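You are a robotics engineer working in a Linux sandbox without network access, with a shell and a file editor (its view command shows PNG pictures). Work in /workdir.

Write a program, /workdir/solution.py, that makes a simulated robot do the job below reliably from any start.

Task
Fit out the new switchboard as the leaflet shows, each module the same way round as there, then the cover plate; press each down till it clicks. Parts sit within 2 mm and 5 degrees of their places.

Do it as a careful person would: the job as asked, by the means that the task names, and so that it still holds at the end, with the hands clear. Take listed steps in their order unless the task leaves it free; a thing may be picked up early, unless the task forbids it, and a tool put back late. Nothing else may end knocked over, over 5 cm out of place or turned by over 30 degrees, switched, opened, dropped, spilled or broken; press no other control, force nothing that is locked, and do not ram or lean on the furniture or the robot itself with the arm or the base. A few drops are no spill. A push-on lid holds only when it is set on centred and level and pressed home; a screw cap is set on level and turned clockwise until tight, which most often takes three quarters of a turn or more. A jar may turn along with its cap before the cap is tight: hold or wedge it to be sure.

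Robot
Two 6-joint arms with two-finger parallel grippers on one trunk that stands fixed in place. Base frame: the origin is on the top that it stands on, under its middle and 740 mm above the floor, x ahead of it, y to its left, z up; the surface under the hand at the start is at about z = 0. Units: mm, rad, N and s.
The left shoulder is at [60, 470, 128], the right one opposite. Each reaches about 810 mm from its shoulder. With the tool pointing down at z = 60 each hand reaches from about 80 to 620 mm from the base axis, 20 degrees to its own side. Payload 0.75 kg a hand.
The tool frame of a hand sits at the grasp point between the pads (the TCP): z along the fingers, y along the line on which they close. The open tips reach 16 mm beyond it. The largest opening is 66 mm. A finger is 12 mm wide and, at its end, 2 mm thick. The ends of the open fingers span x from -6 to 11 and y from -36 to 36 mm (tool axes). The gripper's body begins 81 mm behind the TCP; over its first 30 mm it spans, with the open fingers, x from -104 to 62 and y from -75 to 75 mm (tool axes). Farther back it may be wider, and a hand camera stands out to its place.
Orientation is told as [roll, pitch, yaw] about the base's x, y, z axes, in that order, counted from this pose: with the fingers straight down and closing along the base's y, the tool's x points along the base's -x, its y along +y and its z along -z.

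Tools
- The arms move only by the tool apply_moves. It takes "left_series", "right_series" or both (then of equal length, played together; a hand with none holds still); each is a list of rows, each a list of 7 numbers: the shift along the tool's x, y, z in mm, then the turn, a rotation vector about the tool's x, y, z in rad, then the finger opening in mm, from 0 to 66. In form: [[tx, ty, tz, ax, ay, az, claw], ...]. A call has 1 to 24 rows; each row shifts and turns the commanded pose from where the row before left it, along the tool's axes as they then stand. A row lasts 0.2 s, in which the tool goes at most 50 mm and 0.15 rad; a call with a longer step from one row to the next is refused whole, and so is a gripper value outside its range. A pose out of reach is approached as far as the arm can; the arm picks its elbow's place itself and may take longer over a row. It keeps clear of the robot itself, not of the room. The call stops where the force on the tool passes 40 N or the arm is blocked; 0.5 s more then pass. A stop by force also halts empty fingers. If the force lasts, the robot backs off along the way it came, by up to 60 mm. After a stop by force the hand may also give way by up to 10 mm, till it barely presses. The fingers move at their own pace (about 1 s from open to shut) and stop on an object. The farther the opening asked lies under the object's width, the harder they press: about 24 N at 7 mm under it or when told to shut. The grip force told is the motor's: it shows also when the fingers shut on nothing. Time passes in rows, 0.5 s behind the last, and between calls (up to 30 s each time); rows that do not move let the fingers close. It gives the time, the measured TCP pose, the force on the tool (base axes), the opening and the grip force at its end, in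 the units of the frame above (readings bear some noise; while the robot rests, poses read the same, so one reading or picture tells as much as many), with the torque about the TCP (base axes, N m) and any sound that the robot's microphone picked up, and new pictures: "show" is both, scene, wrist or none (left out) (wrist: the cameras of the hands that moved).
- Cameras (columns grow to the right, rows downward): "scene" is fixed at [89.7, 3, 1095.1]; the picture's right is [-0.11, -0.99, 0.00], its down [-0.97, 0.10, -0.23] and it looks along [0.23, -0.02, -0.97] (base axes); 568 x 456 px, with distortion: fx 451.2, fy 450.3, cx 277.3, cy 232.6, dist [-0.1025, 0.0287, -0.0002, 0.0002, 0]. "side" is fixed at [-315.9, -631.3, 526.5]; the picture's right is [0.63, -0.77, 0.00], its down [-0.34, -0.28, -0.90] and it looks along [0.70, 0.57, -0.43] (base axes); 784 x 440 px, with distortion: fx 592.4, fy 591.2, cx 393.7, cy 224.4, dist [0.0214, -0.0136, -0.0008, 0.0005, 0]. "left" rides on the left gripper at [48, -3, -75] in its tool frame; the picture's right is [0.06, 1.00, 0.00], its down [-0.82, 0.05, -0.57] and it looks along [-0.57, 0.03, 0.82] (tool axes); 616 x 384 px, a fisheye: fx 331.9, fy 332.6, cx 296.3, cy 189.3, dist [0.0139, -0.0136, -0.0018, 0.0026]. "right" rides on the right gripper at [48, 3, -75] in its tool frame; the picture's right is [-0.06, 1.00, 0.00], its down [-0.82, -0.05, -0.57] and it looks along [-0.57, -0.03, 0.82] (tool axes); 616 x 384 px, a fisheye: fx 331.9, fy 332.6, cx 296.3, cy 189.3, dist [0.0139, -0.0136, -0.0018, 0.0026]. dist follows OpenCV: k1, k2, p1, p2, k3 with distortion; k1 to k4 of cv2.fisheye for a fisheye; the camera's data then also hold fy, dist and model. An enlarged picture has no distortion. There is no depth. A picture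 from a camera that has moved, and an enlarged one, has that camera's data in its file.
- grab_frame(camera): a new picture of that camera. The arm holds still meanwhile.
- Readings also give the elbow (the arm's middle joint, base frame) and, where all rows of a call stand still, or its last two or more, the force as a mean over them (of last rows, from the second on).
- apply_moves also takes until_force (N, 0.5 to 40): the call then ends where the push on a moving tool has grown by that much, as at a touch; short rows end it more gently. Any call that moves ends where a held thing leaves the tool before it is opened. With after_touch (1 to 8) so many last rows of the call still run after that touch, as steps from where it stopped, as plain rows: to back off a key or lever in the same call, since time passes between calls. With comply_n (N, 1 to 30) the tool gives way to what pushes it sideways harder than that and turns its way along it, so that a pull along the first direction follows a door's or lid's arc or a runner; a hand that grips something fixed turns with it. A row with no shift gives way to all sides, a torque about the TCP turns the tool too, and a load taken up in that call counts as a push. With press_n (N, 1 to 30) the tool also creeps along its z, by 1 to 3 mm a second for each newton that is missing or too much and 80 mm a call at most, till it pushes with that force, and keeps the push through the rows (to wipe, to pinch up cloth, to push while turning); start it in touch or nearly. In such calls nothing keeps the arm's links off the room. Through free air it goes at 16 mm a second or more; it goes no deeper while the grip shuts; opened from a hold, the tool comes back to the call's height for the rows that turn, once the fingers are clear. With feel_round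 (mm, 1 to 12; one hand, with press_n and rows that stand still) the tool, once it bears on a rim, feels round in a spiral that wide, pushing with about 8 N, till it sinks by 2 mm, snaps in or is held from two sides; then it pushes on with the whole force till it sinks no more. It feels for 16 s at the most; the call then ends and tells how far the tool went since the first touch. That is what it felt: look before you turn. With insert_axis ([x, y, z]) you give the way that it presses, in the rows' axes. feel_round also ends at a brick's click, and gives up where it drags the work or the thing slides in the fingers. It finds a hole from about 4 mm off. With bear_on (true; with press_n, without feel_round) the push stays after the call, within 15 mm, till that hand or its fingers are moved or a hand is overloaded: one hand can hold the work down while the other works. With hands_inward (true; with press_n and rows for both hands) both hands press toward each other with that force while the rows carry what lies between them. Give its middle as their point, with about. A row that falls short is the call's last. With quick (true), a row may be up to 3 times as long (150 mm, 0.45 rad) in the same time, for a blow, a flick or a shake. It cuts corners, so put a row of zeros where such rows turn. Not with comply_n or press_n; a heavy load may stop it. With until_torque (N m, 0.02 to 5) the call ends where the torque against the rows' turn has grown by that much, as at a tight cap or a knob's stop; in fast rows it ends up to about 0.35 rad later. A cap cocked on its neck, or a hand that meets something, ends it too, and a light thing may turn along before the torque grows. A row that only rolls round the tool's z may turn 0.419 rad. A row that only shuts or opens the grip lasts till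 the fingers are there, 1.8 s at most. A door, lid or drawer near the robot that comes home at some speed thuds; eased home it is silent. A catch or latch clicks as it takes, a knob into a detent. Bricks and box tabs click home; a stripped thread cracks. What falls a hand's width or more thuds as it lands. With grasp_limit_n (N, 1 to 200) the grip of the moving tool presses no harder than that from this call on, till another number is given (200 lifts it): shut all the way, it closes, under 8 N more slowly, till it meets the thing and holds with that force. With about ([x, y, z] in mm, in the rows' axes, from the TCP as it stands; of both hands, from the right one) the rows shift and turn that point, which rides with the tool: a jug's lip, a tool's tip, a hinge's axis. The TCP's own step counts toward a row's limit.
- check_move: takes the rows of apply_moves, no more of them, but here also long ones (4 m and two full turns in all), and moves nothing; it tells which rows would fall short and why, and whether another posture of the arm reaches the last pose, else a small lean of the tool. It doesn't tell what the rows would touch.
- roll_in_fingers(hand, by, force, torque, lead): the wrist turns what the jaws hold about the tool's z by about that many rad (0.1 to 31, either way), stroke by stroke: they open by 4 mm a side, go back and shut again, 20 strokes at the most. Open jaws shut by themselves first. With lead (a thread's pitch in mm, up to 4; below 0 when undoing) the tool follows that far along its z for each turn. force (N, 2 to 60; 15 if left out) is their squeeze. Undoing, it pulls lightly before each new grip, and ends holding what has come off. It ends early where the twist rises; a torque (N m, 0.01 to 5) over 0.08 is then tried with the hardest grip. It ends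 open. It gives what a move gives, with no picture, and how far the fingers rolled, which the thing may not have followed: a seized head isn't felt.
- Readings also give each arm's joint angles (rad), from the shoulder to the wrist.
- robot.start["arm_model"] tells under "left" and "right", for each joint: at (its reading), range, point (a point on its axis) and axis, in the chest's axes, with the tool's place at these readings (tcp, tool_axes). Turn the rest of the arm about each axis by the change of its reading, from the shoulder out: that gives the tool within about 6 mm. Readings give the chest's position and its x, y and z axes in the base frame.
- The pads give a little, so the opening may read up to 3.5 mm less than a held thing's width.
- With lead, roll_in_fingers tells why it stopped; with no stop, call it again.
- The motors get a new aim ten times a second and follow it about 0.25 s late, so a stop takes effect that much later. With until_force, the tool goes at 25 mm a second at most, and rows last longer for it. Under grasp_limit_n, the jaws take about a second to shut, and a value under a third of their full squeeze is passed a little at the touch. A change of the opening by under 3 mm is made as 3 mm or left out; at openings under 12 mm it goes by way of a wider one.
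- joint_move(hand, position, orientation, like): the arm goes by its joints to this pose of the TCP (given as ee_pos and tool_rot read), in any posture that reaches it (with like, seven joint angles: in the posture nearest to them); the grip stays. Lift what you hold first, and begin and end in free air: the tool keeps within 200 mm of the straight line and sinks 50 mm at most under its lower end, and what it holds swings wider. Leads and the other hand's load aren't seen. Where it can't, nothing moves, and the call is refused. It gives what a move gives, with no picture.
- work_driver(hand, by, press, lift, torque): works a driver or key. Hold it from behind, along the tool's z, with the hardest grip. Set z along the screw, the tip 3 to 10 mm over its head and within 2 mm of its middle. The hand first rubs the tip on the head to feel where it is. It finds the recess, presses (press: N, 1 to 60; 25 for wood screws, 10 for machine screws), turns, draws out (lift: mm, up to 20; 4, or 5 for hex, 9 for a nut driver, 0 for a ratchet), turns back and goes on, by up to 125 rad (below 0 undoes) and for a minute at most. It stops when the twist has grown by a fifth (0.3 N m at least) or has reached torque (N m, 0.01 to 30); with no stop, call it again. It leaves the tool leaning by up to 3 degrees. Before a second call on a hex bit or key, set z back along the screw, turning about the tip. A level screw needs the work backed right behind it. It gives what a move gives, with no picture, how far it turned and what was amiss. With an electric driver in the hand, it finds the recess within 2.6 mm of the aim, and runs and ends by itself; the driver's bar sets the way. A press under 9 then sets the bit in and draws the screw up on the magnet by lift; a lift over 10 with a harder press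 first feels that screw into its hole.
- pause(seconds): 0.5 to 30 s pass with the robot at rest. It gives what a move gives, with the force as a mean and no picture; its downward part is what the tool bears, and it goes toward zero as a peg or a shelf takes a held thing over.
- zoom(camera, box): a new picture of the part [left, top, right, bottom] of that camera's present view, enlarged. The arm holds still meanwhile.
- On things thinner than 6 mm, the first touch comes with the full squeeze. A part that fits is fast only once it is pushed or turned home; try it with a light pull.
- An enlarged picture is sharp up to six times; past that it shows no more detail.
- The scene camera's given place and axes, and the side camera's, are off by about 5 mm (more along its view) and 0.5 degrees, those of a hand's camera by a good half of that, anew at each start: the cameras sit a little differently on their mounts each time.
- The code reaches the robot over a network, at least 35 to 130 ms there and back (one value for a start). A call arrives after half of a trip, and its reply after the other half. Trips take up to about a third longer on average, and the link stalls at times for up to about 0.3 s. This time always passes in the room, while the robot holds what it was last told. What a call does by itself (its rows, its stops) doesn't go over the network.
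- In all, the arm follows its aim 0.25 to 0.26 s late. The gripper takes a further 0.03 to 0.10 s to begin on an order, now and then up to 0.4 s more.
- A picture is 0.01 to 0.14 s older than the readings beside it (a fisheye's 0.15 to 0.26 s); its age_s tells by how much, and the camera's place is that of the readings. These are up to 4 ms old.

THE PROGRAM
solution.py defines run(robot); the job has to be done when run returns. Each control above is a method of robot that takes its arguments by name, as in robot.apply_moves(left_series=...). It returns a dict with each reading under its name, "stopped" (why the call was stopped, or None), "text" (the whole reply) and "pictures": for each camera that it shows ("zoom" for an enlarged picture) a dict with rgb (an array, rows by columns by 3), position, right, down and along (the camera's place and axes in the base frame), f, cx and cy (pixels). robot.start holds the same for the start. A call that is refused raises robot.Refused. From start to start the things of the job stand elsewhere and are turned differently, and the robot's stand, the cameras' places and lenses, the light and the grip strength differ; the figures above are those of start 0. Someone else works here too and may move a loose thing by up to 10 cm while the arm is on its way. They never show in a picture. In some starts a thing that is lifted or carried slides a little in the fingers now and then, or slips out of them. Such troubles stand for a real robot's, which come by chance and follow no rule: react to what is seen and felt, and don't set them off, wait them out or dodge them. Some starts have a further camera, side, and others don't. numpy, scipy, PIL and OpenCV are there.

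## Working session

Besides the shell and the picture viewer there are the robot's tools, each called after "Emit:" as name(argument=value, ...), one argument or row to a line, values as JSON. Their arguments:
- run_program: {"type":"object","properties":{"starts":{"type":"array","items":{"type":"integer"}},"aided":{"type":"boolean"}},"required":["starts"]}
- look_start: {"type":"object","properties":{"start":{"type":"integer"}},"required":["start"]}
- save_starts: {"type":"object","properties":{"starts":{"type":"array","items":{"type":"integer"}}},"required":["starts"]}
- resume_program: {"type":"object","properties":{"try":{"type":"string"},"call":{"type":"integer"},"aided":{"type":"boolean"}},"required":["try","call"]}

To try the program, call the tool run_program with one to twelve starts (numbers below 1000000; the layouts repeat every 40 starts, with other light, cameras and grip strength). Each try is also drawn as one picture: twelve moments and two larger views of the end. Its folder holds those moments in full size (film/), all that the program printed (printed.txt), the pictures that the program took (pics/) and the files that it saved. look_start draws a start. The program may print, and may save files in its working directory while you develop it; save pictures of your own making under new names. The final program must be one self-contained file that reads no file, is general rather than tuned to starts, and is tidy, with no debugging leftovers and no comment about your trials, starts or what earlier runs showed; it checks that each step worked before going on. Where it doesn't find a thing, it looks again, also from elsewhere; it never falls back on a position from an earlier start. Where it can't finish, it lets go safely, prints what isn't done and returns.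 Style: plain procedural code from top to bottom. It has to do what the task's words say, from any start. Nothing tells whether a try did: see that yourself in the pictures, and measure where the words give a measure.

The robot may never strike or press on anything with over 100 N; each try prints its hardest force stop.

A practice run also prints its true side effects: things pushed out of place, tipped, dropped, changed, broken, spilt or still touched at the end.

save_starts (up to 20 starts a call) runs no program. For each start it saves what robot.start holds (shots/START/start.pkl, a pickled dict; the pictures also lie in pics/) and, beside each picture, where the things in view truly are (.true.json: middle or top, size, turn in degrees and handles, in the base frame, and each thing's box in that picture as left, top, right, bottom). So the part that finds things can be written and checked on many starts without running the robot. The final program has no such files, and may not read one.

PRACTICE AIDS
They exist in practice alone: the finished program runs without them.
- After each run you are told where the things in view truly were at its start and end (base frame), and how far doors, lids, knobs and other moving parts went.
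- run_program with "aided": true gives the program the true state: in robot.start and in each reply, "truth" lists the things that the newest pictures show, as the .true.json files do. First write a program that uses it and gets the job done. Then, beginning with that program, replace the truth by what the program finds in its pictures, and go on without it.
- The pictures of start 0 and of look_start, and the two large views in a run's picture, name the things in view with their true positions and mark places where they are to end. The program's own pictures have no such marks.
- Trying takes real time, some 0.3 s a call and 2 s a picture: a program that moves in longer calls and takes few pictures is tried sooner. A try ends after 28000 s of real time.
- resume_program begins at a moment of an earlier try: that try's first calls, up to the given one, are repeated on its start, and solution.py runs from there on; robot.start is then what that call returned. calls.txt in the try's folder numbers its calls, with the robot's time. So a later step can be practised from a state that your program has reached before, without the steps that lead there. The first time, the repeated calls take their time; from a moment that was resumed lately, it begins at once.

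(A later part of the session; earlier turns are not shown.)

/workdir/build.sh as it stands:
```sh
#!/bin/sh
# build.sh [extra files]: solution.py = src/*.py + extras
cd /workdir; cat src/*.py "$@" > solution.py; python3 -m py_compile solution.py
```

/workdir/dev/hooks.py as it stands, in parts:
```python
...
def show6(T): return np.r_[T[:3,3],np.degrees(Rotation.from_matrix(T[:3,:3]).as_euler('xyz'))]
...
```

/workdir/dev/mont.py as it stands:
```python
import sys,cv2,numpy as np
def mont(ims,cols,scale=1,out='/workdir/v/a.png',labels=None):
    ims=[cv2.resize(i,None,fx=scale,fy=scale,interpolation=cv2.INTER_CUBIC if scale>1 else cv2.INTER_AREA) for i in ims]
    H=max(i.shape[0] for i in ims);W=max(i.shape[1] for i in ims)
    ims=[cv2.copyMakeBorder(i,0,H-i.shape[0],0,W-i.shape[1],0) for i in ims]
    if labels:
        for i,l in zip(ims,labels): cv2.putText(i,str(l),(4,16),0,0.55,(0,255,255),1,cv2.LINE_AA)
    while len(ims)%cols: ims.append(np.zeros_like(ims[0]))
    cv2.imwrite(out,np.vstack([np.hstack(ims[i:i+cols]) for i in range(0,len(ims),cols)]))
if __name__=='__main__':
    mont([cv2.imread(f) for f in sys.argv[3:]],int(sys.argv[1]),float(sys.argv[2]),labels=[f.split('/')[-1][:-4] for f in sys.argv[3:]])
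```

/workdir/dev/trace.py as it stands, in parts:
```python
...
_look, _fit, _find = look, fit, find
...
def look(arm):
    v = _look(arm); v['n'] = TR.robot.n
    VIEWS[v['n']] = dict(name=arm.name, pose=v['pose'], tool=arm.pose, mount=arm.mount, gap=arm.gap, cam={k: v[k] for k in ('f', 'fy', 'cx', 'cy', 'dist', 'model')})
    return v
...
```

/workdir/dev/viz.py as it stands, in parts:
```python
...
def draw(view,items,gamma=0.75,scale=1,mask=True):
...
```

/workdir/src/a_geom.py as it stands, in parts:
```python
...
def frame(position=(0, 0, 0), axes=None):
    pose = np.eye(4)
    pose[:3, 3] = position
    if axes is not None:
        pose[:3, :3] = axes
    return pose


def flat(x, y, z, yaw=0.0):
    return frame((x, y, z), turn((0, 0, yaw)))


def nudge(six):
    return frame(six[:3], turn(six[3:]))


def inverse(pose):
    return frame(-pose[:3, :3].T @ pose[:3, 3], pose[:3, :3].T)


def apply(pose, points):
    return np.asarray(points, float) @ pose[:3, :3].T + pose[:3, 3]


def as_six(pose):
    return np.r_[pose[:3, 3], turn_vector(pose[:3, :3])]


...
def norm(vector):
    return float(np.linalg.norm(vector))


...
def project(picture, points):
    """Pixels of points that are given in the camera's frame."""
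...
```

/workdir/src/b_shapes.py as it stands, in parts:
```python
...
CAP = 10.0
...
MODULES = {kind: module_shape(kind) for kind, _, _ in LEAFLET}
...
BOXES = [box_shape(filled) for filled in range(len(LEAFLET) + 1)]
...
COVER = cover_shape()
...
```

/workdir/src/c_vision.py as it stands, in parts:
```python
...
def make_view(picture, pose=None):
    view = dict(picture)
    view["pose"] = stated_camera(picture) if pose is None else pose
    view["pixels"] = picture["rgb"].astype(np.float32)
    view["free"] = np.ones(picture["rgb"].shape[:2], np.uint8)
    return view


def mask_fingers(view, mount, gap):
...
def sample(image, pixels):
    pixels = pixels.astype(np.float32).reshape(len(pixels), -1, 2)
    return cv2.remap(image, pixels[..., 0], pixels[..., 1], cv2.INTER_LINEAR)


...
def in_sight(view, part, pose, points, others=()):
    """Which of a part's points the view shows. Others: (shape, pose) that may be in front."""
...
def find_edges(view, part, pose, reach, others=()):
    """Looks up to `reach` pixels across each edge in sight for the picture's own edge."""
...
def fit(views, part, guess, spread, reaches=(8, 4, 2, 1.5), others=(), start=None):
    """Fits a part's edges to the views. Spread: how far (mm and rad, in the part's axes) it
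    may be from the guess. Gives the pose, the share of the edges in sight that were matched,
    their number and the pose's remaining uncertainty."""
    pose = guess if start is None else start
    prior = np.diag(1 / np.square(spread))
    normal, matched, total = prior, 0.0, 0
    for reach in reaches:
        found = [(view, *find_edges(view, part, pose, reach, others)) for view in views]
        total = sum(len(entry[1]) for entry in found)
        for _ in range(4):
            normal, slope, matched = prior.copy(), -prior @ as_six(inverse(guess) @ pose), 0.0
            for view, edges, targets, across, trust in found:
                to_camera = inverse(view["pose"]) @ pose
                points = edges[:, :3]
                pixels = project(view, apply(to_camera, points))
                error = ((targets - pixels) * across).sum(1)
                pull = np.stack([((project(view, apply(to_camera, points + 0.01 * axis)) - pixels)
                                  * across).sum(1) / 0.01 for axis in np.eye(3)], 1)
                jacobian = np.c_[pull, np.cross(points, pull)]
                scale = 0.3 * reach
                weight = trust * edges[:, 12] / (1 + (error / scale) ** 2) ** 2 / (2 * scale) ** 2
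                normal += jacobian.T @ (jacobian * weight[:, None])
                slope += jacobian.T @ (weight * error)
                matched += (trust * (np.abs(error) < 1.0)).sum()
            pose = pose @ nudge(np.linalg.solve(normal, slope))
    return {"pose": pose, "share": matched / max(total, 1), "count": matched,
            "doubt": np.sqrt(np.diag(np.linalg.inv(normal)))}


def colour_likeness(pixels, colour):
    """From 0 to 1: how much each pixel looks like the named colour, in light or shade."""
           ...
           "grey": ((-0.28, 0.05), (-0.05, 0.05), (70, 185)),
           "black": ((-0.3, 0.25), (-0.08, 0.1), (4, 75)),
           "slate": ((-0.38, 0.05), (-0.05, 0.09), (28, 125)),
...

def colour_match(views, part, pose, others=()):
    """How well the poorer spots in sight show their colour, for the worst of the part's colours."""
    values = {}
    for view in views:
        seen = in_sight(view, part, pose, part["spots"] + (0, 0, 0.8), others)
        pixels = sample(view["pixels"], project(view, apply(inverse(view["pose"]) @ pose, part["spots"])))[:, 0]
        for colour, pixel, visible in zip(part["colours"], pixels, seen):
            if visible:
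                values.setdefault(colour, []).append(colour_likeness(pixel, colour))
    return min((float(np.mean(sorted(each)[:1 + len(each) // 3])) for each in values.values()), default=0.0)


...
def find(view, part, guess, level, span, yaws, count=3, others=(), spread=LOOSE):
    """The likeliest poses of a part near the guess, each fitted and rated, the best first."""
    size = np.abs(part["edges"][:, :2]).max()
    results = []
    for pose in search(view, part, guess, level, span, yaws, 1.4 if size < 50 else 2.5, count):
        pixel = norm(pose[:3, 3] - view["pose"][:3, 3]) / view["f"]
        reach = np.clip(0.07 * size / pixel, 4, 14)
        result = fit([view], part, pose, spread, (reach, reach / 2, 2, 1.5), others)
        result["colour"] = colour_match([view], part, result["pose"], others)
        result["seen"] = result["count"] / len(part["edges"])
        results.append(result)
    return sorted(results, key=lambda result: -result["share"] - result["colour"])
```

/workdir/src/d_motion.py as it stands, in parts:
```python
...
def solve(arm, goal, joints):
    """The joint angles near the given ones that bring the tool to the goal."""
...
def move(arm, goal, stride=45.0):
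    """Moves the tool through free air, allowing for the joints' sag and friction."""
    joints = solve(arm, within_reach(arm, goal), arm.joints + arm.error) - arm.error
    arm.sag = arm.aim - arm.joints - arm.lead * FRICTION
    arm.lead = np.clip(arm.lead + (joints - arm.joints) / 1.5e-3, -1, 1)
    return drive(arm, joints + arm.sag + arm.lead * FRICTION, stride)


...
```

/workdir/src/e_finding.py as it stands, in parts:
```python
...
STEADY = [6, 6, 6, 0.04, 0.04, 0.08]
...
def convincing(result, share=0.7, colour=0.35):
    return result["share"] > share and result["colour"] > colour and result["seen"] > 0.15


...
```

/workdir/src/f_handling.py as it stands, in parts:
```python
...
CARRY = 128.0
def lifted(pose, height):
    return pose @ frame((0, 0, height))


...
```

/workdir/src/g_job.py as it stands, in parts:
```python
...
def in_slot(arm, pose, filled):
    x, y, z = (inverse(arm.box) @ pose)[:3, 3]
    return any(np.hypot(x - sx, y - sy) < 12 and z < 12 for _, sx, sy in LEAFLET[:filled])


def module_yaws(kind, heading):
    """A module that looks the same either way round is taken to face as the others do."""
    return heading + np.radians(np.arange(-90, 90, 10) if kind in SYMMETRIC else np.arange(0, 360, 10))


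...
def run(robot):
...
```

```bash
cd /workdir && cat src/f_handling.py src/g_job.py dev/hooks.py dev/trace.py dev/viz.py
```

```text
# ---------------------------------------------------------------- handling
# A grip is the tool's pose over the point of a part where the fingertips are to be. The
# fingers close along the part's y, and the tool may lean about that line to reach farther.

GRIPS = [frame(axes=turn(flip * UP) @ turn((0, lean, 0)) @ DOWN_AXES) @ frame(-TIP)
         for lean in (0, 0.13, -0.13, 0.26, -0.26, 0.38, -0.38) for flip in (0, np.pi)]
HAND_CORNERS = np.array([(-104, -40, -100), (-104, 40, -100), (62, -75, -100), (62, 75, -100)], float)
CARRY = 128.0


def lifted(pose, height):
    return pose @ frame((0, 0, height))


def strain(arm, pose, grip):
    """How awkward it is to hold a part at this pose and a little above; 50 or more is too much."""
    tool = lifted(pose, 28) @ grip
    stretch, bearing, _ = wrist_of(arm, tool)
    roll = wrap(bearing + arm.side * yaw_of(tool @ frame(axes=DOWN_AXES)))
    corners = apply(tool, HAND_CORNERS)
    return (max(0, (stretch - 560) / 20) ** 2 + 3 * max(0, stretch - 596)
            + max(0, (bearing - 1.24) / 0.05) ** 2 + 1500 * max(0, bearing - 1.315)
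            + 500 * max(0, abs(roll) - 2.8) + 10 * (1 + grip[2, 2]) + 0.3 * grip[2, 0]
            + max(0, corners[:, 0].max() - 500) / 30 + max(0, np.abs(corners[:, 1]).max() - 545) / 10
            + max(0, 120 - np.linalg.norm(corners[:, :2], axis=1).min()) / 10)


def best_grip(arm, source, target):
    return min(((strain(arm, source, grip) + strain(arm, target, grip), grip) for grip in GRIPS),
               key=lambda entry: entry[0])


def grasp(arm, part, pose, grip, tips, width, others=()):
    """Takes a part by its width, with the fingertips `tips` above its origin, and lifts it."""
    arm.claw = width + 16
    for height, near, tries in ((22, 2.5, 4), (tips + 1.5, 0, 1), (tips, 1.3, 3)):
        for _ in range(tries):
            goal = lifted(pose, height) @ grip
            if height == tips and norm((goal - arm.pose)[:2, 3]) < 3 and abs((goal - arm.pose)[2, 3]) < near:
                break
            free = move(arm, goal, 20.0 if height > 20 else 7.0)
            result = fit([look(arm)], part, pose, STEADY, others=others)
            if not free or result["share"] < 0.6 or arm.pose[2, 3] > goal[2, 3] + 9:
                ease(arm)
                return False
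            pose = result["pose"]
            if norm((lifted(pose, height) @ grip - arm.pose)[:2, 3]) < near:
                break
    held = inverse(arm.pose) @ pose
    held[1, 3] = 0
    set_claw(arm, 0)
    if abs(arm.gap - width + 1.2) > 2.8:
        set_claw(arm, width + 16)
        return False
    arm.load = SimpleNamespace(part=part, pose=held, width=width, source=pose)
    rise(arm, CARRY)
    return holding(arm)


def holding(arm):
    if arm.load and arm.gap < arm.load.width - 6:
        arm.load = None
    return arm.load is not None


def release(arm, room=10):
    ease(arm)
    set_claw(arm, arm.load.width + room)
    arm.load = None


def offset_from(arm, target):
    """The held part's pose as seen from its target on the box."""
    return inverse(arm.box @ target) @ arm.pose @ arm.load.pose


def hold_over(arm, target, height, stride=45.0):
    offset = offset_from(arm, target)
    if height - 2.5 < offset[2, 3] < height:
        height = offset[2, 3]
    return move(arm, lifted(arm.box @ target, height) @ inverse(arm.load.pose), stride)


def observe(arm, filled):
    """Sees the held part and the box in one picture."""
    view = look(arm)
    return (holding(arm) and sight_load(arm, view, [(BOXES[filled], arm.box)])
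            and sight_box(arm, view, filled, carried(arm)))


def line_up(arm, filled, target, corners, stages):
    """Brings the held part down over its target by stages of (height, allowed miss)."""
    for height, allowed in stages:
        for attempt in range(8):
            hold_over(arm, target, height, 45.0 if allowed > 3 else 7.0)
            if not observe(arm, filled):
                return False
            offset = offset_from(arm, target)
            miss = np.abs(apply(offset, corners) - corners)[:, :2].max()
            if miss < allowed + 0.1 * attempt and offset[2, 3] < height + 2.5 + allowed:
                break
        else:
            return False
    return True


def press(arm, depth):
    """Goes down by the depth and then presses harder and harder till it clicks."""
    arm.clicked = False
    free = move(arm, shifted(arm.pose, -depth * UP), 6.0)
    for _ in range(12):
        if arm.clicked or not free or arm.force > 32:
            break
        free = push(arm, 3.5)
    ease(arm)
    return arm.clicked


# ---------------------------------------------------------------- the job

LEDGES = [flat(x, y, BODY) for x in (-95, 95) for y in (-45, 0, 45)]


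def body_corners(kind):
    w = half_width(kind) - 1.7
    return np.array([(x, y, -BODY) for x in (-w, w) for y in (-19, 19)])


def in_slot(arm, pose, filled):
    x, y, z = (inverse(arm.box) @ pose)[:3, 3]
    return any(np.hypot(x - sx, y - sy) < 12 and z < 12 for _, sx, sy in LEAFLET[:filled])


def module_yaws(kind, heading):
    """A module that looks the same either way round is taken to face as the others do."""
    return heading + np.radians(np.arange(-90, 90, 10) if kind in SYMMETRIC else np.arange(0, 360, 10))


def likely_modules(arm, step, heading, near):
    """Yields places where the step's module may stand, from the overviews at hand and new ones."""
    kind = LEAFLET[step][0]
    for views in itertools.chain([arm.overviews], overviews(arm, near, 2)):
        if views is not arm.overviews:
            arm.overviews, arm.emptied = views, []
        found = [result for view in views
                 for result in scan(view, MODULES[kind], BODY + 3, CAP, module_yaws(kind, heading), 7,
                                    [(BOXES[step], arm.box)], [5, 5, 4, 0.04, 0.04, 0.15])]
        tried = list(arm.emptied)
        for result in sorted(found, key=lambda result: -result["share"] - result["colour"]):
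            place = result["pose"][:2, 3]
            if (convincing(result, 0.65, -1) and result["share"] + result["colour"] > 1.0
                    and all(norm(place - other) > 20 for other in tried) and len(tried) < len(arm.emptied) + 3):
                tried.append(place)
                yield flat(*place, result["pose"][2, 3], yaw_of(result["pose"]))


def confirm_module(arm, step, guess, grip, heading):
    """Looks at a module from close above; gives its pose if it is of the step's kind."""
    kind = LEAFLET[step][0]
    arm.claw = 60
    rise(arm, CARRY)
    move(arm, lifted(guess, max(55, CARRY - 25 - guess[2, 3])) @ grip)
    found = find(look(arm), MODULES[kind], flat(*guess[:3, 3]), CAP, (70, 70), module_yaws(kind, heading), 4,
                 [(BOXES[step], arm.box)], STEADY)
    poses = [result["pose"] for result in found
             if convincing(result, 0.75, 0.4) and not in_slot(arm, result["pose"], step)]
    return min(poses, key=lambda pose: norm(pose[:3, 3] - guess[:3, 3]), default=None)


def plan(arm, other, source, slot):
    """The grip, and the ledge of the box where the other arm is to take over, if it has to."""
    cost, grip = best_grip(arm, source, arm.box @ slot)
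    options = [(cost, grip, None)]
    for ledge in LEDGES:
        cost, grip = best_grip(arm, source, arm.box @ ledge)
        options.append((cost + best_grip(other, other.box @ ledge, other.box @ slot)[0] + 5, grip, ledge))
    return min(options, key=lambda option: option[0])[1:]


def insert_module(arm, step):
    kind, x, y = LEAFLET[step]
    slot, stages = flat(x, y, 0), [(52, 12), (33, 1.6), (21.5, 0.8)]
    for _ in range(6):
        if not line_up(arm, step, slot, body_corners(kind), stages):
            return False
        hold_over(arm, slot, 10, 5.0)
        if not holding(arm):
            return False
        if offset_from(arm, slot)[2, 3] < 14.5:
            press(arm, offset_from(arm, slot)[2, 3] + 3)
            release(arm)
            return True
        ease(arm)
        stages = stages[-1:]
    return False


def set_on_ledge(arm, step, ledge):
    if not line_up(arm, step, ledge, body_corners(LEAFLET[step][0]), [(34, 12), (15, 2), (4, 1.5)]):
        return False
    hold_over(arm, ledge, -3, 4.0)
    release(arm, 16)
    return True


def seat_height(arm, step):
    """How far the step's module stands above its seat, or None if it is not seen in its slot."""
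    kind, x, y = LEAFLET[step]
    rise(arm, 105)
    view = look(arm)
    if not sight_box(arm, view, step + 1):
        return None
    slot = arm.box @ flat(x, y, 0)
    result = max((fit([view], MODULES[kind], lifted(slot, z), [1, 1, 4, 0.05, 0.05, 0.03], (5, 3, 2, 1.5),
                      [(BOXES[step], arm.box)]) for z in (0, 5, 10)), key=lambda result: result["share"])
    return (inverse(slot) @ result["pose"])[2, 3] if result["share"] > 0.5 else None


def fit_module(left, right, step, heading):
    kind, x, y = LEAFLET[step]
    slot = flat(x, y, 0)
    for guess in likely_modules(left, step, heading[0], (330, 290)):
        pose = confirm_module(left, step, guess, plan(left, right, guess, slot)[0], heading[0])
        if pose is None:
            continue
        if step == 0:
            heading[0] = yaw_of(pose)
        grip, ledge = plan(left, right, pose, slot)
        left.emptied.append(pose[:2, 3])
        if not grasp(left, MODULES[kind], pose, grip, 2.0, 44, [(BOXES[step], left.box)]):
            continue
        arm = left
        if ledge is not None:
            if not set_on_ledge(left, step, ledge):
                return False
            park(left)
            arm, guess = right, right.box @ ledge
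            grip = best_grip(right, guess, right.box @ slot)[1]
            pose = confirm_module(right, step, guess, grip, yaw_of(guess))
            if pose is None or not grasp(right, MODULES[kind], pose, grip, 2.0, 44, [(BOXES[step], right.box)]):
                return False
        if not insert_module(arm, step):
            return False
        height = seat_height(arm, step)
        print("seat", step, kind, arm.name, arm.clicked, height)
        if arm is right:
            park(right)
        return arm.clicked
    return False


def fit_cover(arm):
    filled, seat = len(LEAFLET), np.eye(4)
    corners = np.array([(x, y, 0) for x in (-WINDOW_X, WINDOW_X) for y in (-WINDOW_FAR, WINDOW_FAR)])
    loose = [10, 10, 12, 0.12, 0.12, 0.15]
    for views in overviews(arm, (300, -340), 1):
        best = scan(views[0], COVER, 15, COVER_THICK, ALL_ROUND[:30], 5, (), loose)[0]
        if not convincing(best, 0.5, 0.2):
            continue
        pose = best["pose"]
        options = [(*best_grip(arm, pose @ flat(0, 0, 0, a), arm.box), a) for a in (0, np.pi)]
        _, grip, a = min(options, key=lambda option: option[0])
        pose = pose @ flat(0, 0, 0, a)
        move(arm, lifted(pose, 100) @ grip)
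        best = find(look(arm), COVER, pose, COVER_THICK, (40, 40), NEAR_YAWS, 3, (), loose)[0]
        if not convincing(best, 0.7):
            continue
        if not grasp(arm, COVER, best["pose"], grip, 3.7, 21):
            continue
        sight_load(arm, look(arm))
        move(arm, frame((270, -210, CARRY), arm.pose[:3, :3]))
        move(arm, frame((270, -210, CARRY), (arm.box @ inverse(arm.load.pose))[:3, :3]))
        stages = [(55, 12), (28, 2.5), (14, 0.8)]
        for _ in range(5):
            if not line_up(arm, filled, seat, corners, stages):
                return False
            hold_over(arm, seat, 5, 4.0)
            observe(arm, filled)
            print("cover", apply(offset_from(arm, seat), corners)[:, 2])
            if apply(offset_from(arm, seat), corners)[:, 2].max() < 9.3:
                break
            ease(arm)
            stages = stages[-1:]
        release(arm, 7)
        move(arm, lifted(arm.box, 35) @ grip, 20.0)
        set_claw(arm, 0)
        print("cover", fit([look(arm)], COVER, arm.box, STEADY, others=[(BOXES[filled], arm.box)]))
        move(arm, lifted(arm.box, 17) @ grip, 10.0)
        return press(arm, 12)
    return False


def run(robot):
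    left, right = make_arm(robot, "left"), make_arm(robot, "right")
    park(right)
    print(get_ready(left), park(left), get_ready(right), park(right))
    heading = [0.0]
    if all(fit_module(left, right, step, heading) for step in range(len(LEAFLET))):
        park(left)
        print("cover", fit_cover(right))
    park(left)
    park(right)

# ---- dev hooks
import pickle, time as _time
np.set_printoptions(precision=1, suppress=True, linewidth=200)
LOG = []
def show6(T): return np.r_[T[:3,3],np.degrees(Rotation.from_matrix(T[:3,:3]).as_euler('xyz'))]
def dump(): pickle.dump(LOG, open('log.pkl', 'wb'))
class Proxy:
    def __init__(s, robot):
        s._r = robot; s.start = robot.start; s.Refused = robot.Refused; s.n = 0; s.f = open('replies.txt', 'w')
    def __getattr__(s, name):
        fn = getattr(s._r, name)
        def call(**kw):
            r = fn(**kw); s.n += 1
            odd = [l for l in r.get('text', '').split('\n') if l.split(':')[0] not in r and 'allow a turn' not in l] + ([str(r['stopped'])] if r.get('stopped') else [])
            h = 'left' if 'left_series' in kw else 'right' if 'right_series' in kw else None
            line = f"#{s.n} t={r.get('time')} {name} {kw.get('camera', '')}"
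            if h and name == 'apply_moves': line += f"{h} rows={len(kw[h+'_series'])} claw={kw[h+'_series'][-1][6]:.0f} p={r[h+'_ee_pos']} rot={r[h+'_tool_rot']} F={r[h+'_wrist_force']} gap={r[h+'_finger_gap']} grip={r[h+'_gripper_force']} q={r[h+'_joint angles']}"
            s.f.write(line + (' | ' + ' | '.join(odd) if odd and name != 'grab_frame' else '') + '\n'); s.f.flush()
            return r
        return call

# ---- dev trace
TR = SimpleNamespace(f=None, robot=None, fits=[])
def tr(*a): print(f'#{TR.robot.n}', *a, file=TR.f, flush=True)
def _sc(r): return '%.2f/%.2f/%d %s' % (r['share'], r.get('colour', -1), r['count'], show6(r['pose']).round(1))
def _name(part):
    for k, v in MODULES.items():
        if v is part: return k
    for k, v in enumerate(BOXES):
        if v is part: return f'box{k}'
    return 'cover' if part is COVER else 'fingers'
_look, _fit, _find = look, fit, find
VIEWS = {}
def look(arm):
    v = _look(arm); v['n'] = TR.robot.n
    VIEWS[v['n']] = dict(name=arm.name, pose=v['pose'], tool=arm.pose, mount=arm.mount, gap=arm.gap, cam={k: v[k] for k in ('f', 'fy', 'cx', 'cy', 'dist', 'model')})
    return v
DEPTH = [0]
def fit(views, part, guess, *a, **k):
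    r = _fit(views, part, guess, *a, **k)
    if not DEPTH[0] and 'n' in views[0] and _name(part) != 'fingers':
        TR.fits.append((views[0]['n'], _name(part), guess, r)); tr('   fit', _name(part), _sc(r))
    return r
def find(view, part, guess, *a, **k):
    DEPTH[0] += 1; rs = _find(view, part, guess, *a, **k); DEPTH[0] -= 1
    TR.fits.append((view['n'], _name(part), guess, rs[0])); tr('   find in', view['n'], _name(part), ' | '.join(_sc(r) for r in rs[:2]))
    return rs
def _wrap(name, say):
    inner = globals()[name]
    def outer(*a, **k):
        r = inner(*a, **k); tr(name, say(r, *a)); return r
    globals()[name] = outer
def _short(r): return show6(r).round(1) if isinstance(r, np.ndarray) and r.shape == (4, 4) else r
for _n in 'calibrate_camera seek_box confirm_module insert_module set_on_ledge seat_height fit_module fit_cover line_up press'.split():
    if _n in globals(): _wrap(_n, lambda r, *a: f'{a[0].name} {_short(r)} F={a[0].force}')
_wrap('calibrate_joints', lambda r, arm: f'{r} {np.degrees(arm.error)} {show6(arm.box)}')
_wrap('grasp', lambda r, arm, part, pose, grip, *a: f'{arm.name} {_name(part)} {r} gap {arm.gap} lean {np.degrees(np.arcsin(grip[2,0])):.0f} held {show6(inverse(arm.load.pose)@frame(TIP,DOWN_AXES)) if arm.load else None}')
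_wrap('observe', lambda r, arm, *a: f'{r} held {show6(inverse(arm.load.pose)@frame(TIP,DOWN_AXES)) if arm.load else None} at {show6(inverse(arm.box)@arm.pose@arm.load.pose) if arm.load else None}')
_run = run
def run(robot):
    TR.robot = Proxy(robot); TR.f = open('trace.txt', 'w')
    try: _run(TR.robot)
    finally: pickle.dump((VIEWS, TR.fits), open('fits.pkl', 'wb'))
import sys,pickle,json,glob,time
sys.path.insert(0,'/workdir/dev')
from mont import mont
exec(''.join(open(f).read() for f in sorted(glob.glob('/workdir/src/*.py'))))
np.set_printoptions(precision=2,suppress=True,linewidth=200)
def draw(view,items,gamma=0.75,scale=1,mask=True):
    im=(255*(view['rgb'][:,:,::-1]/255.)**gamma).astype(np.uint8)
    if mask: im[cv2.morphologyEx(view['free'],cv2.MORPH_GRADIENT,np.ones((2,2),np.uint8))>0]=(255,0,255)
    im=cv2.resize(im,None,fx=scale,fy=scale,interpolation=cv2.INTER_CUBIC)
    for k,(part,pose) in enumerate(items):
        e,t,a,tr=find_edges(view,part,pose,1.5,[x for j,x in enumerate(items) if j!=k])
        px=project(view,apply(inverse(view['pose'])@pose,e[:,:3]))
        for u,v,w in zip(px,t,tr):
            cv2.circle(im,tuple(np.round((u+.5)*scale-.5).astype(int)),1 if scale>1 else 0,(0,255,0) if w>.3 and norm(u-v)<1 else (0,0,255),-1)
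    return im
def truth(s):
    T={}
    for c in('scene','side','left','right'):
        for x in json.load(open(f'/workdir/shots/{s%40}/pics/000_{c}.true.json'))['things']: T[(x['name'],tuple(x['centre']))]=x
    return list(T.values())
def tpose(s,name,z):
    t=[x for x in truth(s) if x['name']==name][0];return flat(*t['centre'][:2],z,np.radians(t['yaw']))
def show6(T): return np.r_[T[:3,3],np.degrees(Rotation.from_matrix(T[:3,:3]).as_euler('xyz'))]
```

```bash
cd /workdir && ls runs/ && ls runs/013_start0 && cat runs/013_start0/trace.txt | cut -c1-230 | tail -70
```

```text
003_start26
004_start1
004_start11
004_start13
004_start19
004_start25
004_start30
005_start0
006_start0
007_start0
008_start0
009_start0
009_start13
009_start2
009_start29
010_start29
011_start29
012_start39
013_start0
calls.txt
film
film.png
fits.pkl
pics
printed.txt
replies.txt
solution.py
trace.txt
#69    fit white 0.99/-1.00/135 [370.8  57.5  67.3  -0.   -0.4 -86.8]
#69    fit box0 0.89/-1.00/407 [341.4  -3.1  46.8   0.1  -0.2 -86.9]
#69 observe True held [ 0.  -0.1  2.  -0.  -0.3  0.2] at [-58.8  32.7  20.7  -0.1  -0.2   0.1]
#69 line_up left True F=2.4
#73 press left True F=0.0
#75 insert_module left True F=0.0
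#78    fit box1 0.95/-1.00/579 [341.7  -3.1  46.7   0.1  -0.2 -86.9]
#78    fit white 0.98/-1.00/102 [371.3  57.7  47.4  -0.8  -0.1 -87. ]
#78    fit white 0.62/-1.00/78 [371.2  56.7  47.8  -1.5   2.  -87.3]
#78    fit white 0.51/-1.00/65 [372.2  57.4  54.8   0.1   1.4 -86.9]
#78 seat_height left 0.892730876281469 F=-6.6
#78 fit_module left True F=-6.6
#78    find in 24 white 0.99/1.00/141 [338.5 250.9  19.4   0.2   0.8 -85.5] | 0.84/1.00/151 [418.1 310.7  21.8   0.3   0.9 -86. ]
#78    find in 27 white 0.97/1.00/170 [417.6 311.2  20.5   0.3  -0.9 -87. ] | 0.87/1.00/155 [410.5 416.3  20.5   0.2   1.6 -85.2]
#82    find in 82 white 0.91/0.91/138 [336.9 250.7  20.2  -0.2   1.2 -86.1] | 0.81/0.00/129 [333.1 304.9  21.2  -0.6   0.6 -85.8]
#82 confirm_module left [336.9 250.7  20.2  -0.2   1.2 -86.1] F=-0.8
#85    fit white 1.00/-1.00/157 [336.7 250.3  21.   -0.4   0.3 -86. ]
#88    fit white 0.99/-1.00/156 [336.6 250.3  20.9  -0.5   0.3 -86. ]
#91    fit white 1.00/-1.00/157 [336.7 250.5  20.9  -0.5   0.3 -86.1]
#93 grasp left white True gap 43.0 lean 0 held [ -0.2   0.   -0.7  -0.   -0.1 179.8]
#96    fit white 0.99/-1.00/135 [371.6  31.3  99.2  -0.1  -0.2 -87.1]
#96    fit box1 0.86/-1.00/282 [341.4  -2.9  47.3  -0.1  -0.2 -86.8]
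#96 observe True held [ -0.4  -0.   -0.7  -0.   -0.1 179.6] at [-32.4  31.8  52.    0.   -0.   -0.3]
#99    fit white 0.97/-1.00/133 [373.   34.9  78.5   0.2  -0.1 -86.6]
#99    fit box1 0.85/-1.00/252 [341.2  -2.7  47.1  -0.1  -0.1 -86.8]
#99 observe True held [ -0.4  -0.   -0.6   0.1  -0.2 179.6] at [-35.7  33.7  31.4   0.3  -0.    0.2]
#102    fit white 0.96/-1.00/131 [373.3  34.3  70.7  -0.   -0.1 -86.8]
#102    fit box1 0.86/-1.00/276 [341.4  -2.8  47.2  -0.1  -0.  -86.9]
#102 observe True held [ -0.5  -0.   -0.8   0.   -0.2 179.6] at [-35.3  34.   23.6   0.   -0.1   0.1]
#105    fit white 0.98/-1.00/134 [373.   34.7  68.5  -0.   -0.1 -86.7]
#105    fit box1 0.84/-1.00/267 [341.3  -2.8  47.2  -0.1  -0.1 -86.8]
#105 observe True held [ -0.4  -0.   -0.7   0.1  -0.2 179.6] at [-35.6  33.8  21.4   0.1  -0.    0.1]
#105 line_up left True F=4.4
#109 press left True F=-2.9
#111 insert_module left True F=1.1
#114    fit box2 0.88/-1.00/414 [341.5  -2.9  47.3  -0.1  -0.2 -86.8]
#114    fit white 1.00/-1.00/82 [372.5  34.2  47.4  -0.8   0.  -86.8]
#114    fit white 0.67/-1.00/64 [372.5  35.2  47.8  -0.8  -2.1 -86.7]
#114    fit white 0.64/-1.00/82 [371.8  34.5  54.8   1.   -3.6 -86.7]
#114 seat_height left 0.3538894773813368 F=-3.0
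#114 fit_module left True F=-3.0
#114    find in 24 white 0.99/1.00/141 [338.5 250.9  19.4   0.2   0.8 -85.5] | 0.84/1.00/151 [418.1 310.7  21.8   0.3   0.9 -86. ]
#114    find in 27 white 0.97/1.00/170 [417.6 311.2  20.5   0.3  -0.9 -87. ] | 0.87/1.00/155 [410.5 416.3  20.5   0.2   1.6 -85.2]
#119    find in 119 white 0.99/0.10/155 [418.9 309.7  19.5   0.   -0.6 -85.9] | 0.67/0.00/103 [415.1 309.7  20.3   1.   -0.7 -85.5]
#119 confirm_module left None F=0.3
#122    find in 122 white 1.00/0.22/156 [325.1 409.   19.1  -0.5  -0.5 -86. ] | 0.72/0.00/114 [328.8 355.9  18.8  -0.5   0.8  94.5]
#122 confirm_module left None F=-0.3
#128    find in 125 white 0.82/1.00/146 [419.9 311.3  20.6   0.9   1.4 -86.1] | 0.81/1.00/145 [418.7 310.9  21.8   0.8   1.2 -86.2]
#128    find in 128 white 0.99/1.00/159 [417.3 311.6  21.9   1.3  -0.9 -86. ] | 0.97/1.00/170 [419.  311.3  20.2   1.1  -1.1 -86.2]
#131    find in 131 white 0.99/0.09/154 [418.9 309.7  20.    0.2  -0.6 -85.9] | 0.66/0.00/101 [415.2 309.5  20.2   0.1  -0.7 -85.9]
#131 confirm_module left None F=-1.1
#134    find in 134 white 1.00/0.15/155 [325.1 409.   19.1   0.1  -0.5 -85.9] | 0.70/0.00/111 [328.8 355.7  18.4  -0.6   0.8  94.7]
#134 confirm_module left None F=0.2
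#140    find in 137 white 0.00/0.00/0 [370.8   3.4  21.    0.    0.  -93.8] | 0.00/0.00/0 [369.4  34.2  21.    0.    0.  -83.8]
#140    find in 140 white 0.78/0.87/82 [325.7 409.9  18.5   0.1   1.8 -85.8] | 0.47/1.00/72 [ 414.9  216.7   21.7    0.2    0.2 -177. ]
#143    find in 143 white 0.99/0.03/155 [325.2 408.9  18.7  -0.3  -0.5 -86. ] | 0.72/0.00/114 [328.8 355.9  18.7  -0.    0.7  94.4]
#143 confirm_module left None F=3.6
#149    find in 146 white 0.74/0.00/10 [415.5  53.4  21.5  -0.   -0.3  93.1] | 0.60/0.00/108 [422.3 257.4  19.8   0.4  -0.1 -86.3]
#149    find in 149 white 0.96/0.94/174 [324.8 409.7  19.6   0.2  -0.6 -86.7] | 0.82/0.00/149 [413.  363.2  19.7  -0.5   0.1 -86.6]
#152    find in 152 white 1.00/0.00/155 [324.9 408.9  18.9  -0.1  -0.6 -85.9] | 0.71/0.00/113 [328.5 355.9  18.8   0.    0.8  94. ]
#152 confirm_module left None F=-0.4
#159    find in 156 white 0.00/0.00/0 [370.3  47.7  21.    0.    0.  -83.8] | 0.00/0.00/0 [371.7  21.1  21.    0.    0.  -83.8]
#159    find in 159 white 0.97/1.00/156 [418.5 308.6  18.6   0.1  -1.1 -85.9] | 0.43/1.00/69 [ 338.   360.6   20.7   -1.9   -0.6 -175.6]
#162    find in 162 white 0.99/0.15/154 [418.8 309.8  20.2   0.   -0.5 -85.9] | 0.59/0.00/92 [425.8 310.4  20.6   0.4   0.6  93.9]
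#162 confirm_module left None F=-1.1
#166    find in 166 white 0.99/0.30/154 [325.1 409.   18.9  -0.2  -0.6 -85.9] | 0.68/0.00/108 [328.9 356.2  19.2  -0.1   0.8  93.9]
#166 confirm_module left None F=0.2
#172    find in 169 white 0.28/0.00/8 [417.5  64.5  21.8  -0.1  -0.3  93.3] | 0.00/0.00/0 [399.8  62.7  21.    0.    0.  -83.8]
#172    find in 172 white 0.42/0.00/70 [ 18.6 -18.7  22.   -1.8  -0.1 -12. ] | 0.34/0.00/57 [ 18.9 -11.3  21.   -0.2   0.1 -12. ]
#172 fit_module left False F=-5.6
```

```bash
cd /workdir && cat > dev/run.py <<'EOF'
exec(open('/workdir/dev/viz.py').read())
from PIL import Image
class Run:
    def __init__(s,path):
        s.path=path if '/' in path else glob.glob(f'/workdir/runs/{path}*')[0]
        s.V,s.F=pickle.load(open(s.path+'/fits.pkl','rb'))
    def view(s,n):
        d=s.V[n]; rgb=np.array(Image.open(f"{s.path}/pics/{n:03d}_{d['name']}.png").convert('RGB'))
        v=make_view(dict(d['cam'],rgb=rgb),d['pose']); mask_fingers(v,d['mount'],d['gap']); v['tool']=d['tool']; v['n']=n
        return v
    def part(s,name):
        return MODULES[name] if name in MODULES else COVER if name=='cover' else BOXES[int(name[3:])]
    def items(s,n):
        out={}
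        for m,name,g,r in s.F:
            if m==n and (name not in out or r['count']>out[name]['count']): out[name]=r
        return [(s.part(k),r['pose']) for k,r in out.items()]
    def show(s,ns,cols=2,scale=1,over=True,crop=None):
        ims=[]
        for n in ns:
            im=draw(s.view(n),s.items(n) if over else [],scale=scale,mask=False)
            if crop: im=im[crop[1]*scale:crop[3]*scale,crop[0]*scale:crop[2]*scale].copy()
            cv2.putText(im,str(n),(5,18),0,0.6,(0,255,255),2); ims.append(im)
        while len(ims)%cols: ims.append(0*ims[0])
        cv2.imwrite('/workdir/v/a.png',np.vstack([np.hstack(ims[i:i+cols]) for i in range(0,len(ims),cols)]))
EOF
cat > /tmp/t.py <<'EOF'
exec(open('/workdir/dev/run.py').read())
R=Run('013')
R.show([82,119],over=False)
for n in (82,119,122):
    v=R.view(n); part,pose=R.items(n)[0]
    px=sample(v['pixels'],project(v,apply(inverse(v['pose'])@pose,part['spots'])))[:,0]
    print(n,[(c,p.round().astype(int).tolist(),round(float(colour_likeness(p,c)),2)) for c,p in zip(part['colours'],px)])
EOF
python3 /tmp/t.py
```

```text
Traceback (most recent call last):
  File "/tmp/t.py", line 3, in <module>
    R.show([82,119],over=False)
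    ~~~~~~^^^^^^^^^^^^^^^^^^^^^
  File "<string>", line 21, in show
  File "<string>", line 8, in view
FileNotFoundError: [Errno 2] No such file or directory: '/workdir/runs/013_start0/pics/082_left.png'
```

View /workdir/v/a.png

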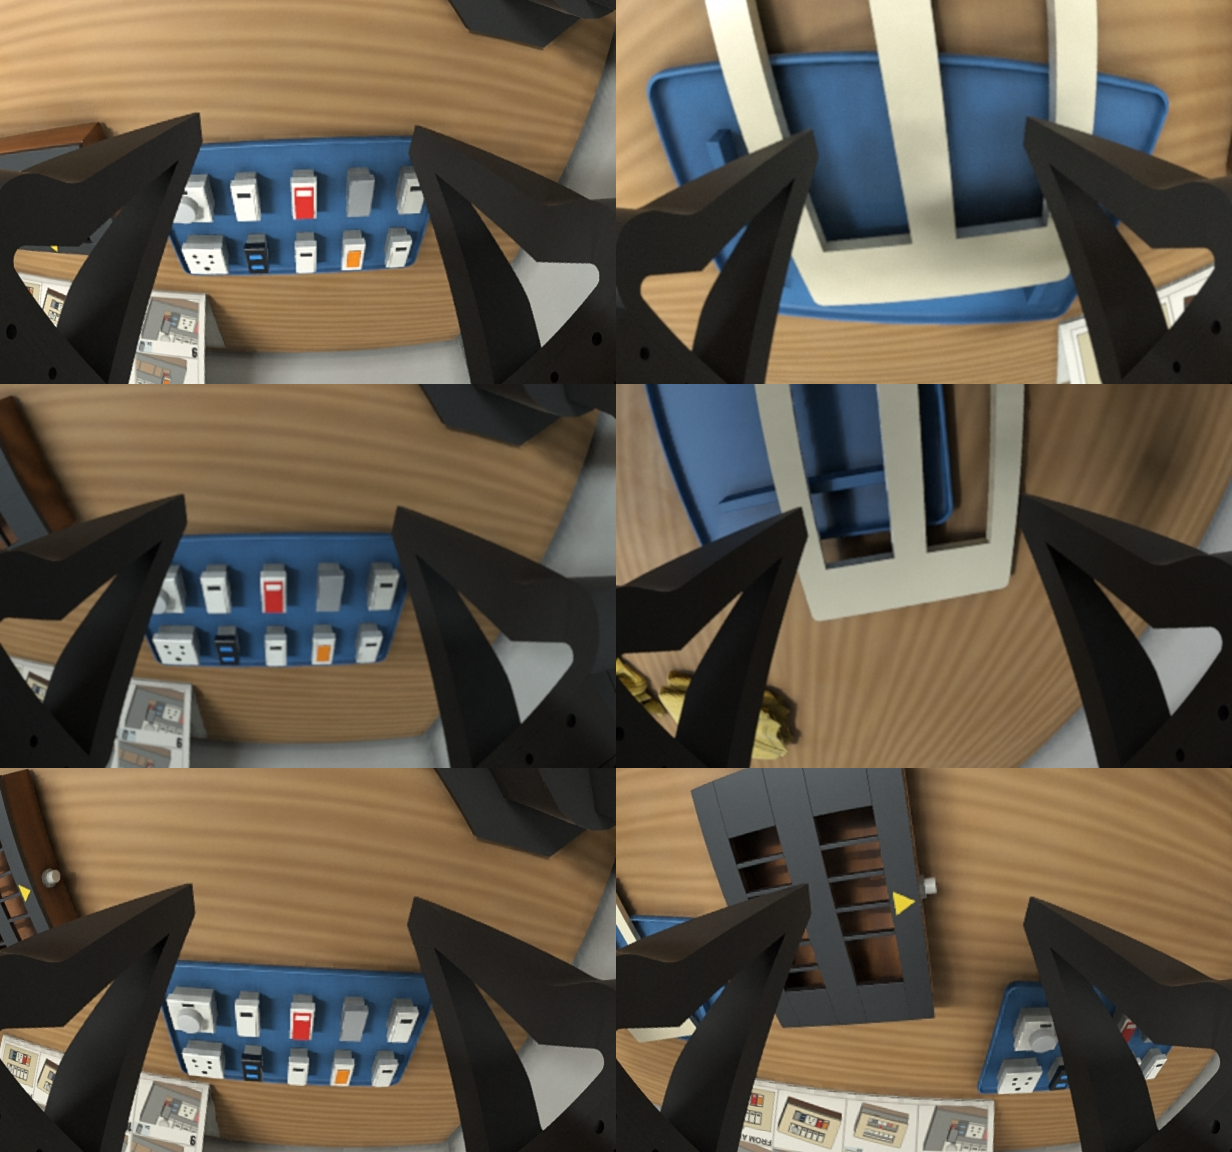

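```bash
cd /workdir && ls runs/013_start0/pics | head -100 | tr '\n' ' '; echo; head -30 runs/013_start0/calls.txt | cut -c1-150; python3 -c "
import pickle
V,F=pickle.load(open('runs/013_start0/fits.pkl','rb')); print(list(V))"
```

```text
000_left.json 000_left.png 000_right.json 000_right.png 000_scene.json 000_scene.png 000_side.json 000_side.png 004_left.json 004_left.png 008_left.json 008_left.png 012_left.json 012_left.png 017_right.json 017_right.png 020_right.json 020_right.png 024_right.json 024_right.png 029_left.json 029_left.png 032_left.json 032_left.png 036_left.json 036_left.png 040_left.json 040_left.png 045_left.json 045_left.png 048_left.json 048_left.png 054_left.json 054_left.png 058_left.json 058_left.png 061_left.json 061_left.png 065_left.json 065_left.png 071_left.json 071_left.png 074_left.json 074_left.png 078_left.json 078_left.png 081_left.json 081_left.png 091_left.json 091_left.png 097_left.json 097_left.png 100_left.json 100_left.png 104_left.json 104_left.png 107_left.json 107_left.png 113_left.json 113_left.png 117_left.json 117_left.png 120_left.json 120_left.png 123_left.json 123_left.png 134_left.json 134_left.png 140_left.json 140_left.png 143_left.json 143_left.png 147_left.json 147_left.png 150_left.json 150_left.png 154_left.json 154_left.png 157_left.json 157_left.png 161_left.json 161_left.png 164_left.json 164_left.png 167_left.json 167_left.png 171_left.json 171_left.png 174_left.json 174_left.png 178_left.json 178_left.png 182_left.json 182_left.png 185_left.json 185_left.png 189_left.json 189_left.png 193_left.json 193_left.png 
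1 1.4 s apply_moves
2 3.8 s apply_moves
3 5.0 s pause
4 5.1 s grab_frame
5 6.7 s apply_moves
6 7.8 s pause
7 7.9 s grab_frame
8 10.9 s apply_moves
9 12.0 s pause
10 12.1 s grab_frame
11 15.6 s apply_moves
12 18.3 s apply_moves
13 19.4 s pause
14 19.5 s grab_frame
15 20.9 s apply_moves
16 22.0 s pause
17 22.1 s grab_frame
18 25.2 s apply_moves
19 26.3 s pause
20 26.4 s grab_frame
21 29.9 s apply_moves
22 31.8 s apply_moves
23 32.9 s pause
24 32.9 s grab_frame
25 34.1 s apply_moves
26 35.2 s pause
27 35.3 s grab_frame
28 38.6 s apply_moves
29 39.7 s pause
30 39.8 s grab_frame
[4, 7, 10, 14, 17, 20, 24, 27, 30, 34, 38, 41, 46, 49, 52, 55, 60, 63, 66, 69, 78, 82, 85, 88, 91, 96, 99, 102, 105, 114, 119, 122, 125, 128, 131, 134, 137, 140, 143, 146, 149, 152, 156, 159, 162, 166, 169, 172]
```

```bash
cd /workdir && python3 - <<'EOF'
s=open('dev/run.py').read()
s=s.replace("""        s.V,s.F=pickle.load(open(s.path+'/fits.pkl','rb'))
""","""        s.V,s.F=pickle.load(open(s.path+'/fits.pkl','rb'))
        s.files=dict(zip(s.V,sorted((f for f in glob.glob(s.path+'/pics/*.png') if '/000_' not in f),key=lambda f:int(f.split('/')[-1].split('_')[0]))))
""")
s=s.replace("""Image.open(f"{s.path}/pics/{n:03d}_{d['name']}.png")""","Image.open(s.files[n])")
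open('dev/run.py','w').write(s)
EOF
python3 /tmp/t.py
```

```text
82 [('black', [67, 71, 71], 1.0), ('black', [68, 72, 72], 0.94), ('black', [70, 74, 73], 0.88), ('white', [250, 249, 240], 1.0), ('white', [250, 249, 239], 1.0), ('white', [249, 248, 238], 1.0), ('white', [251, 250, 241], 1.0), ('white', [249, 248, 239], 1.0), ('white', [249, 249, 239], 1.0)]
119 [('black', [90, 93, 93], 0.14), ('black', [89, 94, 93], 0.12), ('black', [91, 95, 95], 0.07), ('white', [254, 254, 251], 1.0), ('white', [254, 254, 251], 1.0), ('white', [254, 254, 249], 1.0), ('white', [255, 255, 252], 1.0), ('white', [255, 255, 251], 1.0), ('white', [254, 253, 249], 1.0)]
122 [('black', [85, 89, 89], 0.27), ('black', [87, 90, 89], 0.26), ('black', [89, 92, 92], 0.18), ('white', [246, 246, 237], 1.0), ('white', [246, 246, 237], 1.0), ('white', [244, 245, 234], 1.0), ('white', [248, 247, 237], 1.0), ('white', [246, 246, 236], 1.0), ('white', [245, 245, 235], 1.0)]
```

View /workdir/v/a.png

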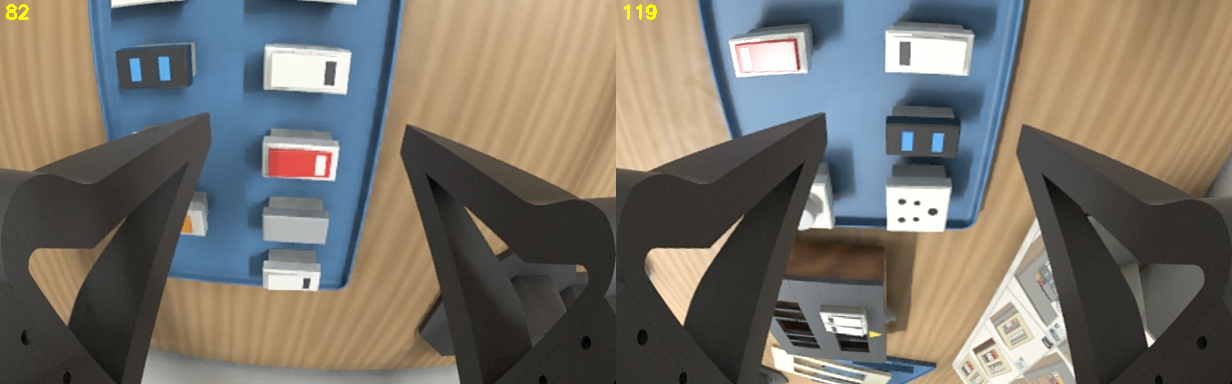

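```bash
cd /workdir && python3 - <<'EOF'
import re
def sub(path,a,b):
    s=open(path).read(); assert s.count(a)==1,(path,a,s.count(a)); open(path,'w').write(s.replace(a,b))
sub('src/c_vision.py','''    may be from the guess. Gives the pose, the share of the edges in sight that were matched,
    their number and the pose's remaining uncertainty."""
    pose = guess if start is None else start
    prior = np.diag(1 / np.square(spread))
    normal, matched, total = prior, 0.0, 0
    for reach in reaches:
        found = [(view, *find_edges(view, part, pose, reach, others)) for view in views]
        total = sum(len(entry[1]) for entry in found)
        for _ in range(4):
            normal, slope, matched = prior.copy(), -prior @ as_six(inverse(guess) @ pose), 0.0
            for view, edges, targets, across, trust in found:
                to_camera = inverse(view["pose"]) @ pose
                points = edges[:, :3]
                pixels = project(view, apply(to_camera, points))
                error = ((targets - pixels) * across).sum(1)
                pull = np.stack([((project(view, apply(to_camera, points + 0.01 * axis)) - pixels)
                                  * across).sum(1) / 0.01 for axis in np.eye(3)], 1)
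                jacobian = np.c_[pull, np.cross(points, pull)]
                scale = 0.3 * reach
                weight = trust * edges[:, 12] / (1 + (error / scale) ** 2) ** 2 / (2 * scale) ** 2
                normal += jacobian.T @ (jacobian * weight[:, None])
                slope += jacobian.T @ (weight * error)
                matched += (trust * (np.abs(error) < 1.0)).sum()
            pose = pose @ nudge(np.linalg.solve(normal, slope))
    return {"pose": pose, "share": matched / max(total, 1), "count": matched,
            "doubt": np.sqrt(np.diag(np.linalg.inv(normal)))}
''','''    may be from the guess. Gives the pose, how many edge points were matched, and which share
    that is of those in sight, of all, and of the toned ones in sight."""
    pose = guess if start is None else start
    prior = np.diag(1 / np.square(spread))
    for reach in reaches:
        edges, targets, across, trust = find_edges(view, part, pose, reach, others)
        points, scale = edges[:, :3], 0.3 * reach
        for _ in range(4):
            to_camera = inverse(view["pose"]) @ pose
            pixels = project(view, apply(to_camera, points))
            error = ((targets - pixels) * across).sum(1)
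            pull = np.stack([((project(view, apply(to_camera, points + 0.01 * axis)) - pixels)
                              * across).sum(1) / 0.01 for axis in np.eye(3)], 1)
            jacobian = np.c_[pull, np.cross(points, pull)]
            weight = trust * edges[:, 12] / (1 + (error / scale) ** 2) ** 2 / (2 * scale) ** 2
            slope = jacobian.T @ (weight * error) - prior @ as_six(inverse(guess) @ pose)
            pose = pose @ nudge(np.linalg.solve(prior + jacobian.T @ (jacobian * weight[:, None]), slope))
    matched, toned = trust * (np.abs(error) < 1.0), edges[:, 9:12].any(1)
    return {"pose": pose, "count": matched.sum(), "share": matched.sum() / max(len(edges), 1),
            "seen": matched.sum() / len(part["edges"]), "marks": matched[toned].mean() if toned.any() else 1.0}
''')
sub('src/c_vision.py','def fit(views, part','def fit(view, part')
sub('src/c_vision.py',"edges to the views. Spread","edges to the view. Spread")
sub('src/c_vision.py','''def colour_match(views, part, pose, others=()):
    """How well the poorer spots in sight show their colour, for the worst of the part's colours."""
    values = {}
    for view in views:
        seen = in_sight(view, part, pose, part["spots"] + (0, 0, 0.8), others)
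        pixels = sample(view["pixels"], project(view, apply(inverse(view["pose"]) @ pose, part["spots"])))[:, 0]
        for colour, pixel, visible in zip(part["colours"], pixels, seen):
            if visible:
                values.setdefault(colour, []).append(colour_likeness(pixel, colour))
''','''def colour_match(view, part, pose, others=()):
    """How well the poorer spots in sight show their colour, for the worst of the part's colours."""
    values = {}
    seen = in_sight(view, part, pose, part["spots"] + (0, 0, 0.8), others)
    pixels = sample(view["pixels"], project(view, apply(inverse(view["pose"]) @ pose, part["spots"])))[:, 0]
    for colour, pixel, visible in zip(part["colours"], pixels, seen):
        if visible:
            values.setdefault(colour, []).append(colour_likeness(pixel, colour))
''')
sub('src/c_vision.py','''        result["seen"] = result["count"] / len(part["edges"])
''','')
sub('src/c_vision.py','(-0.08, 0.1), (4, 75))','(-0.08, 0.1), (4, 100))')
import glob
for f in glob.glob('src/*.py'):
    s=open(f).read(); s=re.sub(r'(fit|colour_match)\(\[(view|look\(arm\))\]',r'\1(\2',s); open(f,'w').write(s)
sub('src/g_job.py','''    move(arm, lifted(guess, max(55, CARRY - 25 - guess[2, 3])) @ grip)
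    found = find(look(arm), MODULES[kind], flat(*guess[:3, 3]), CAP, (70, 70), module_yaws(kind, heading), 4,
                 [(BOXES[step], arm.box)], STEADY)
    poses = [result["pose"] for result in found
             if convincing(result, 0.75, 0.4) and not in_slot(arm, result["pose"], step)]
    return min(poses, key=lambda pose: norm(pose[:3, 3] - guess[:3, 3]), default=None)
''','''    for back, swing in ((10, 0), (30, 1.2), (30, -1.2)):
        move(arm, lifted(guess, max(55, CARRY - 25 - guess[2, 3])) @ flat(0, 0, 0, swing) @ grip @ frame((back, 0, 0)))
        found = find(look(arm), MODULES[kind], flat(*guess[:3, 3]), CAP, (70, 70), module_yaws(kind, heading), 5,
                     [(BOXES[step], arm.box)], STEADY)
        found = [result for result in found if convincing(result, 0.6, -1) and not in_slot(arm, result["pose"], step)]
        poses = [result["pose"] for result in found if convincing(result, 0.75, 0.4) and result["marks"] > 0.6]
        if poses or not found:
            break
    return min(poses, key=lambda pose: norm(pose[:3, 3] - guess[:3, 3]), default=None)
''')
s=open('dev/trace.py').read()
s=s.replace("def fit(views, part","def fit(view, part").replace("_fit(views,","_fit(view,").replace("views[0]","view")
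s=s.replace("'%.2f/%.2f/%d %s' % (r['share'], r.get('colour', -1), r['count'], show6(r['pose']).round(1))","'%.2f/m%.2f%s/%d %s' % (r['share'], r['marks'], '/c%.2f' % r['colour'] if 'colour' in r else '', r['count'], show6(r['pose']).round(1))")
open('dev/trace.py','w').write(s)
EOF
./build.sh dev/hooks.py dev/trace.py; grep -n "fit(\[" src/*.py
```

```text
(no output)
```

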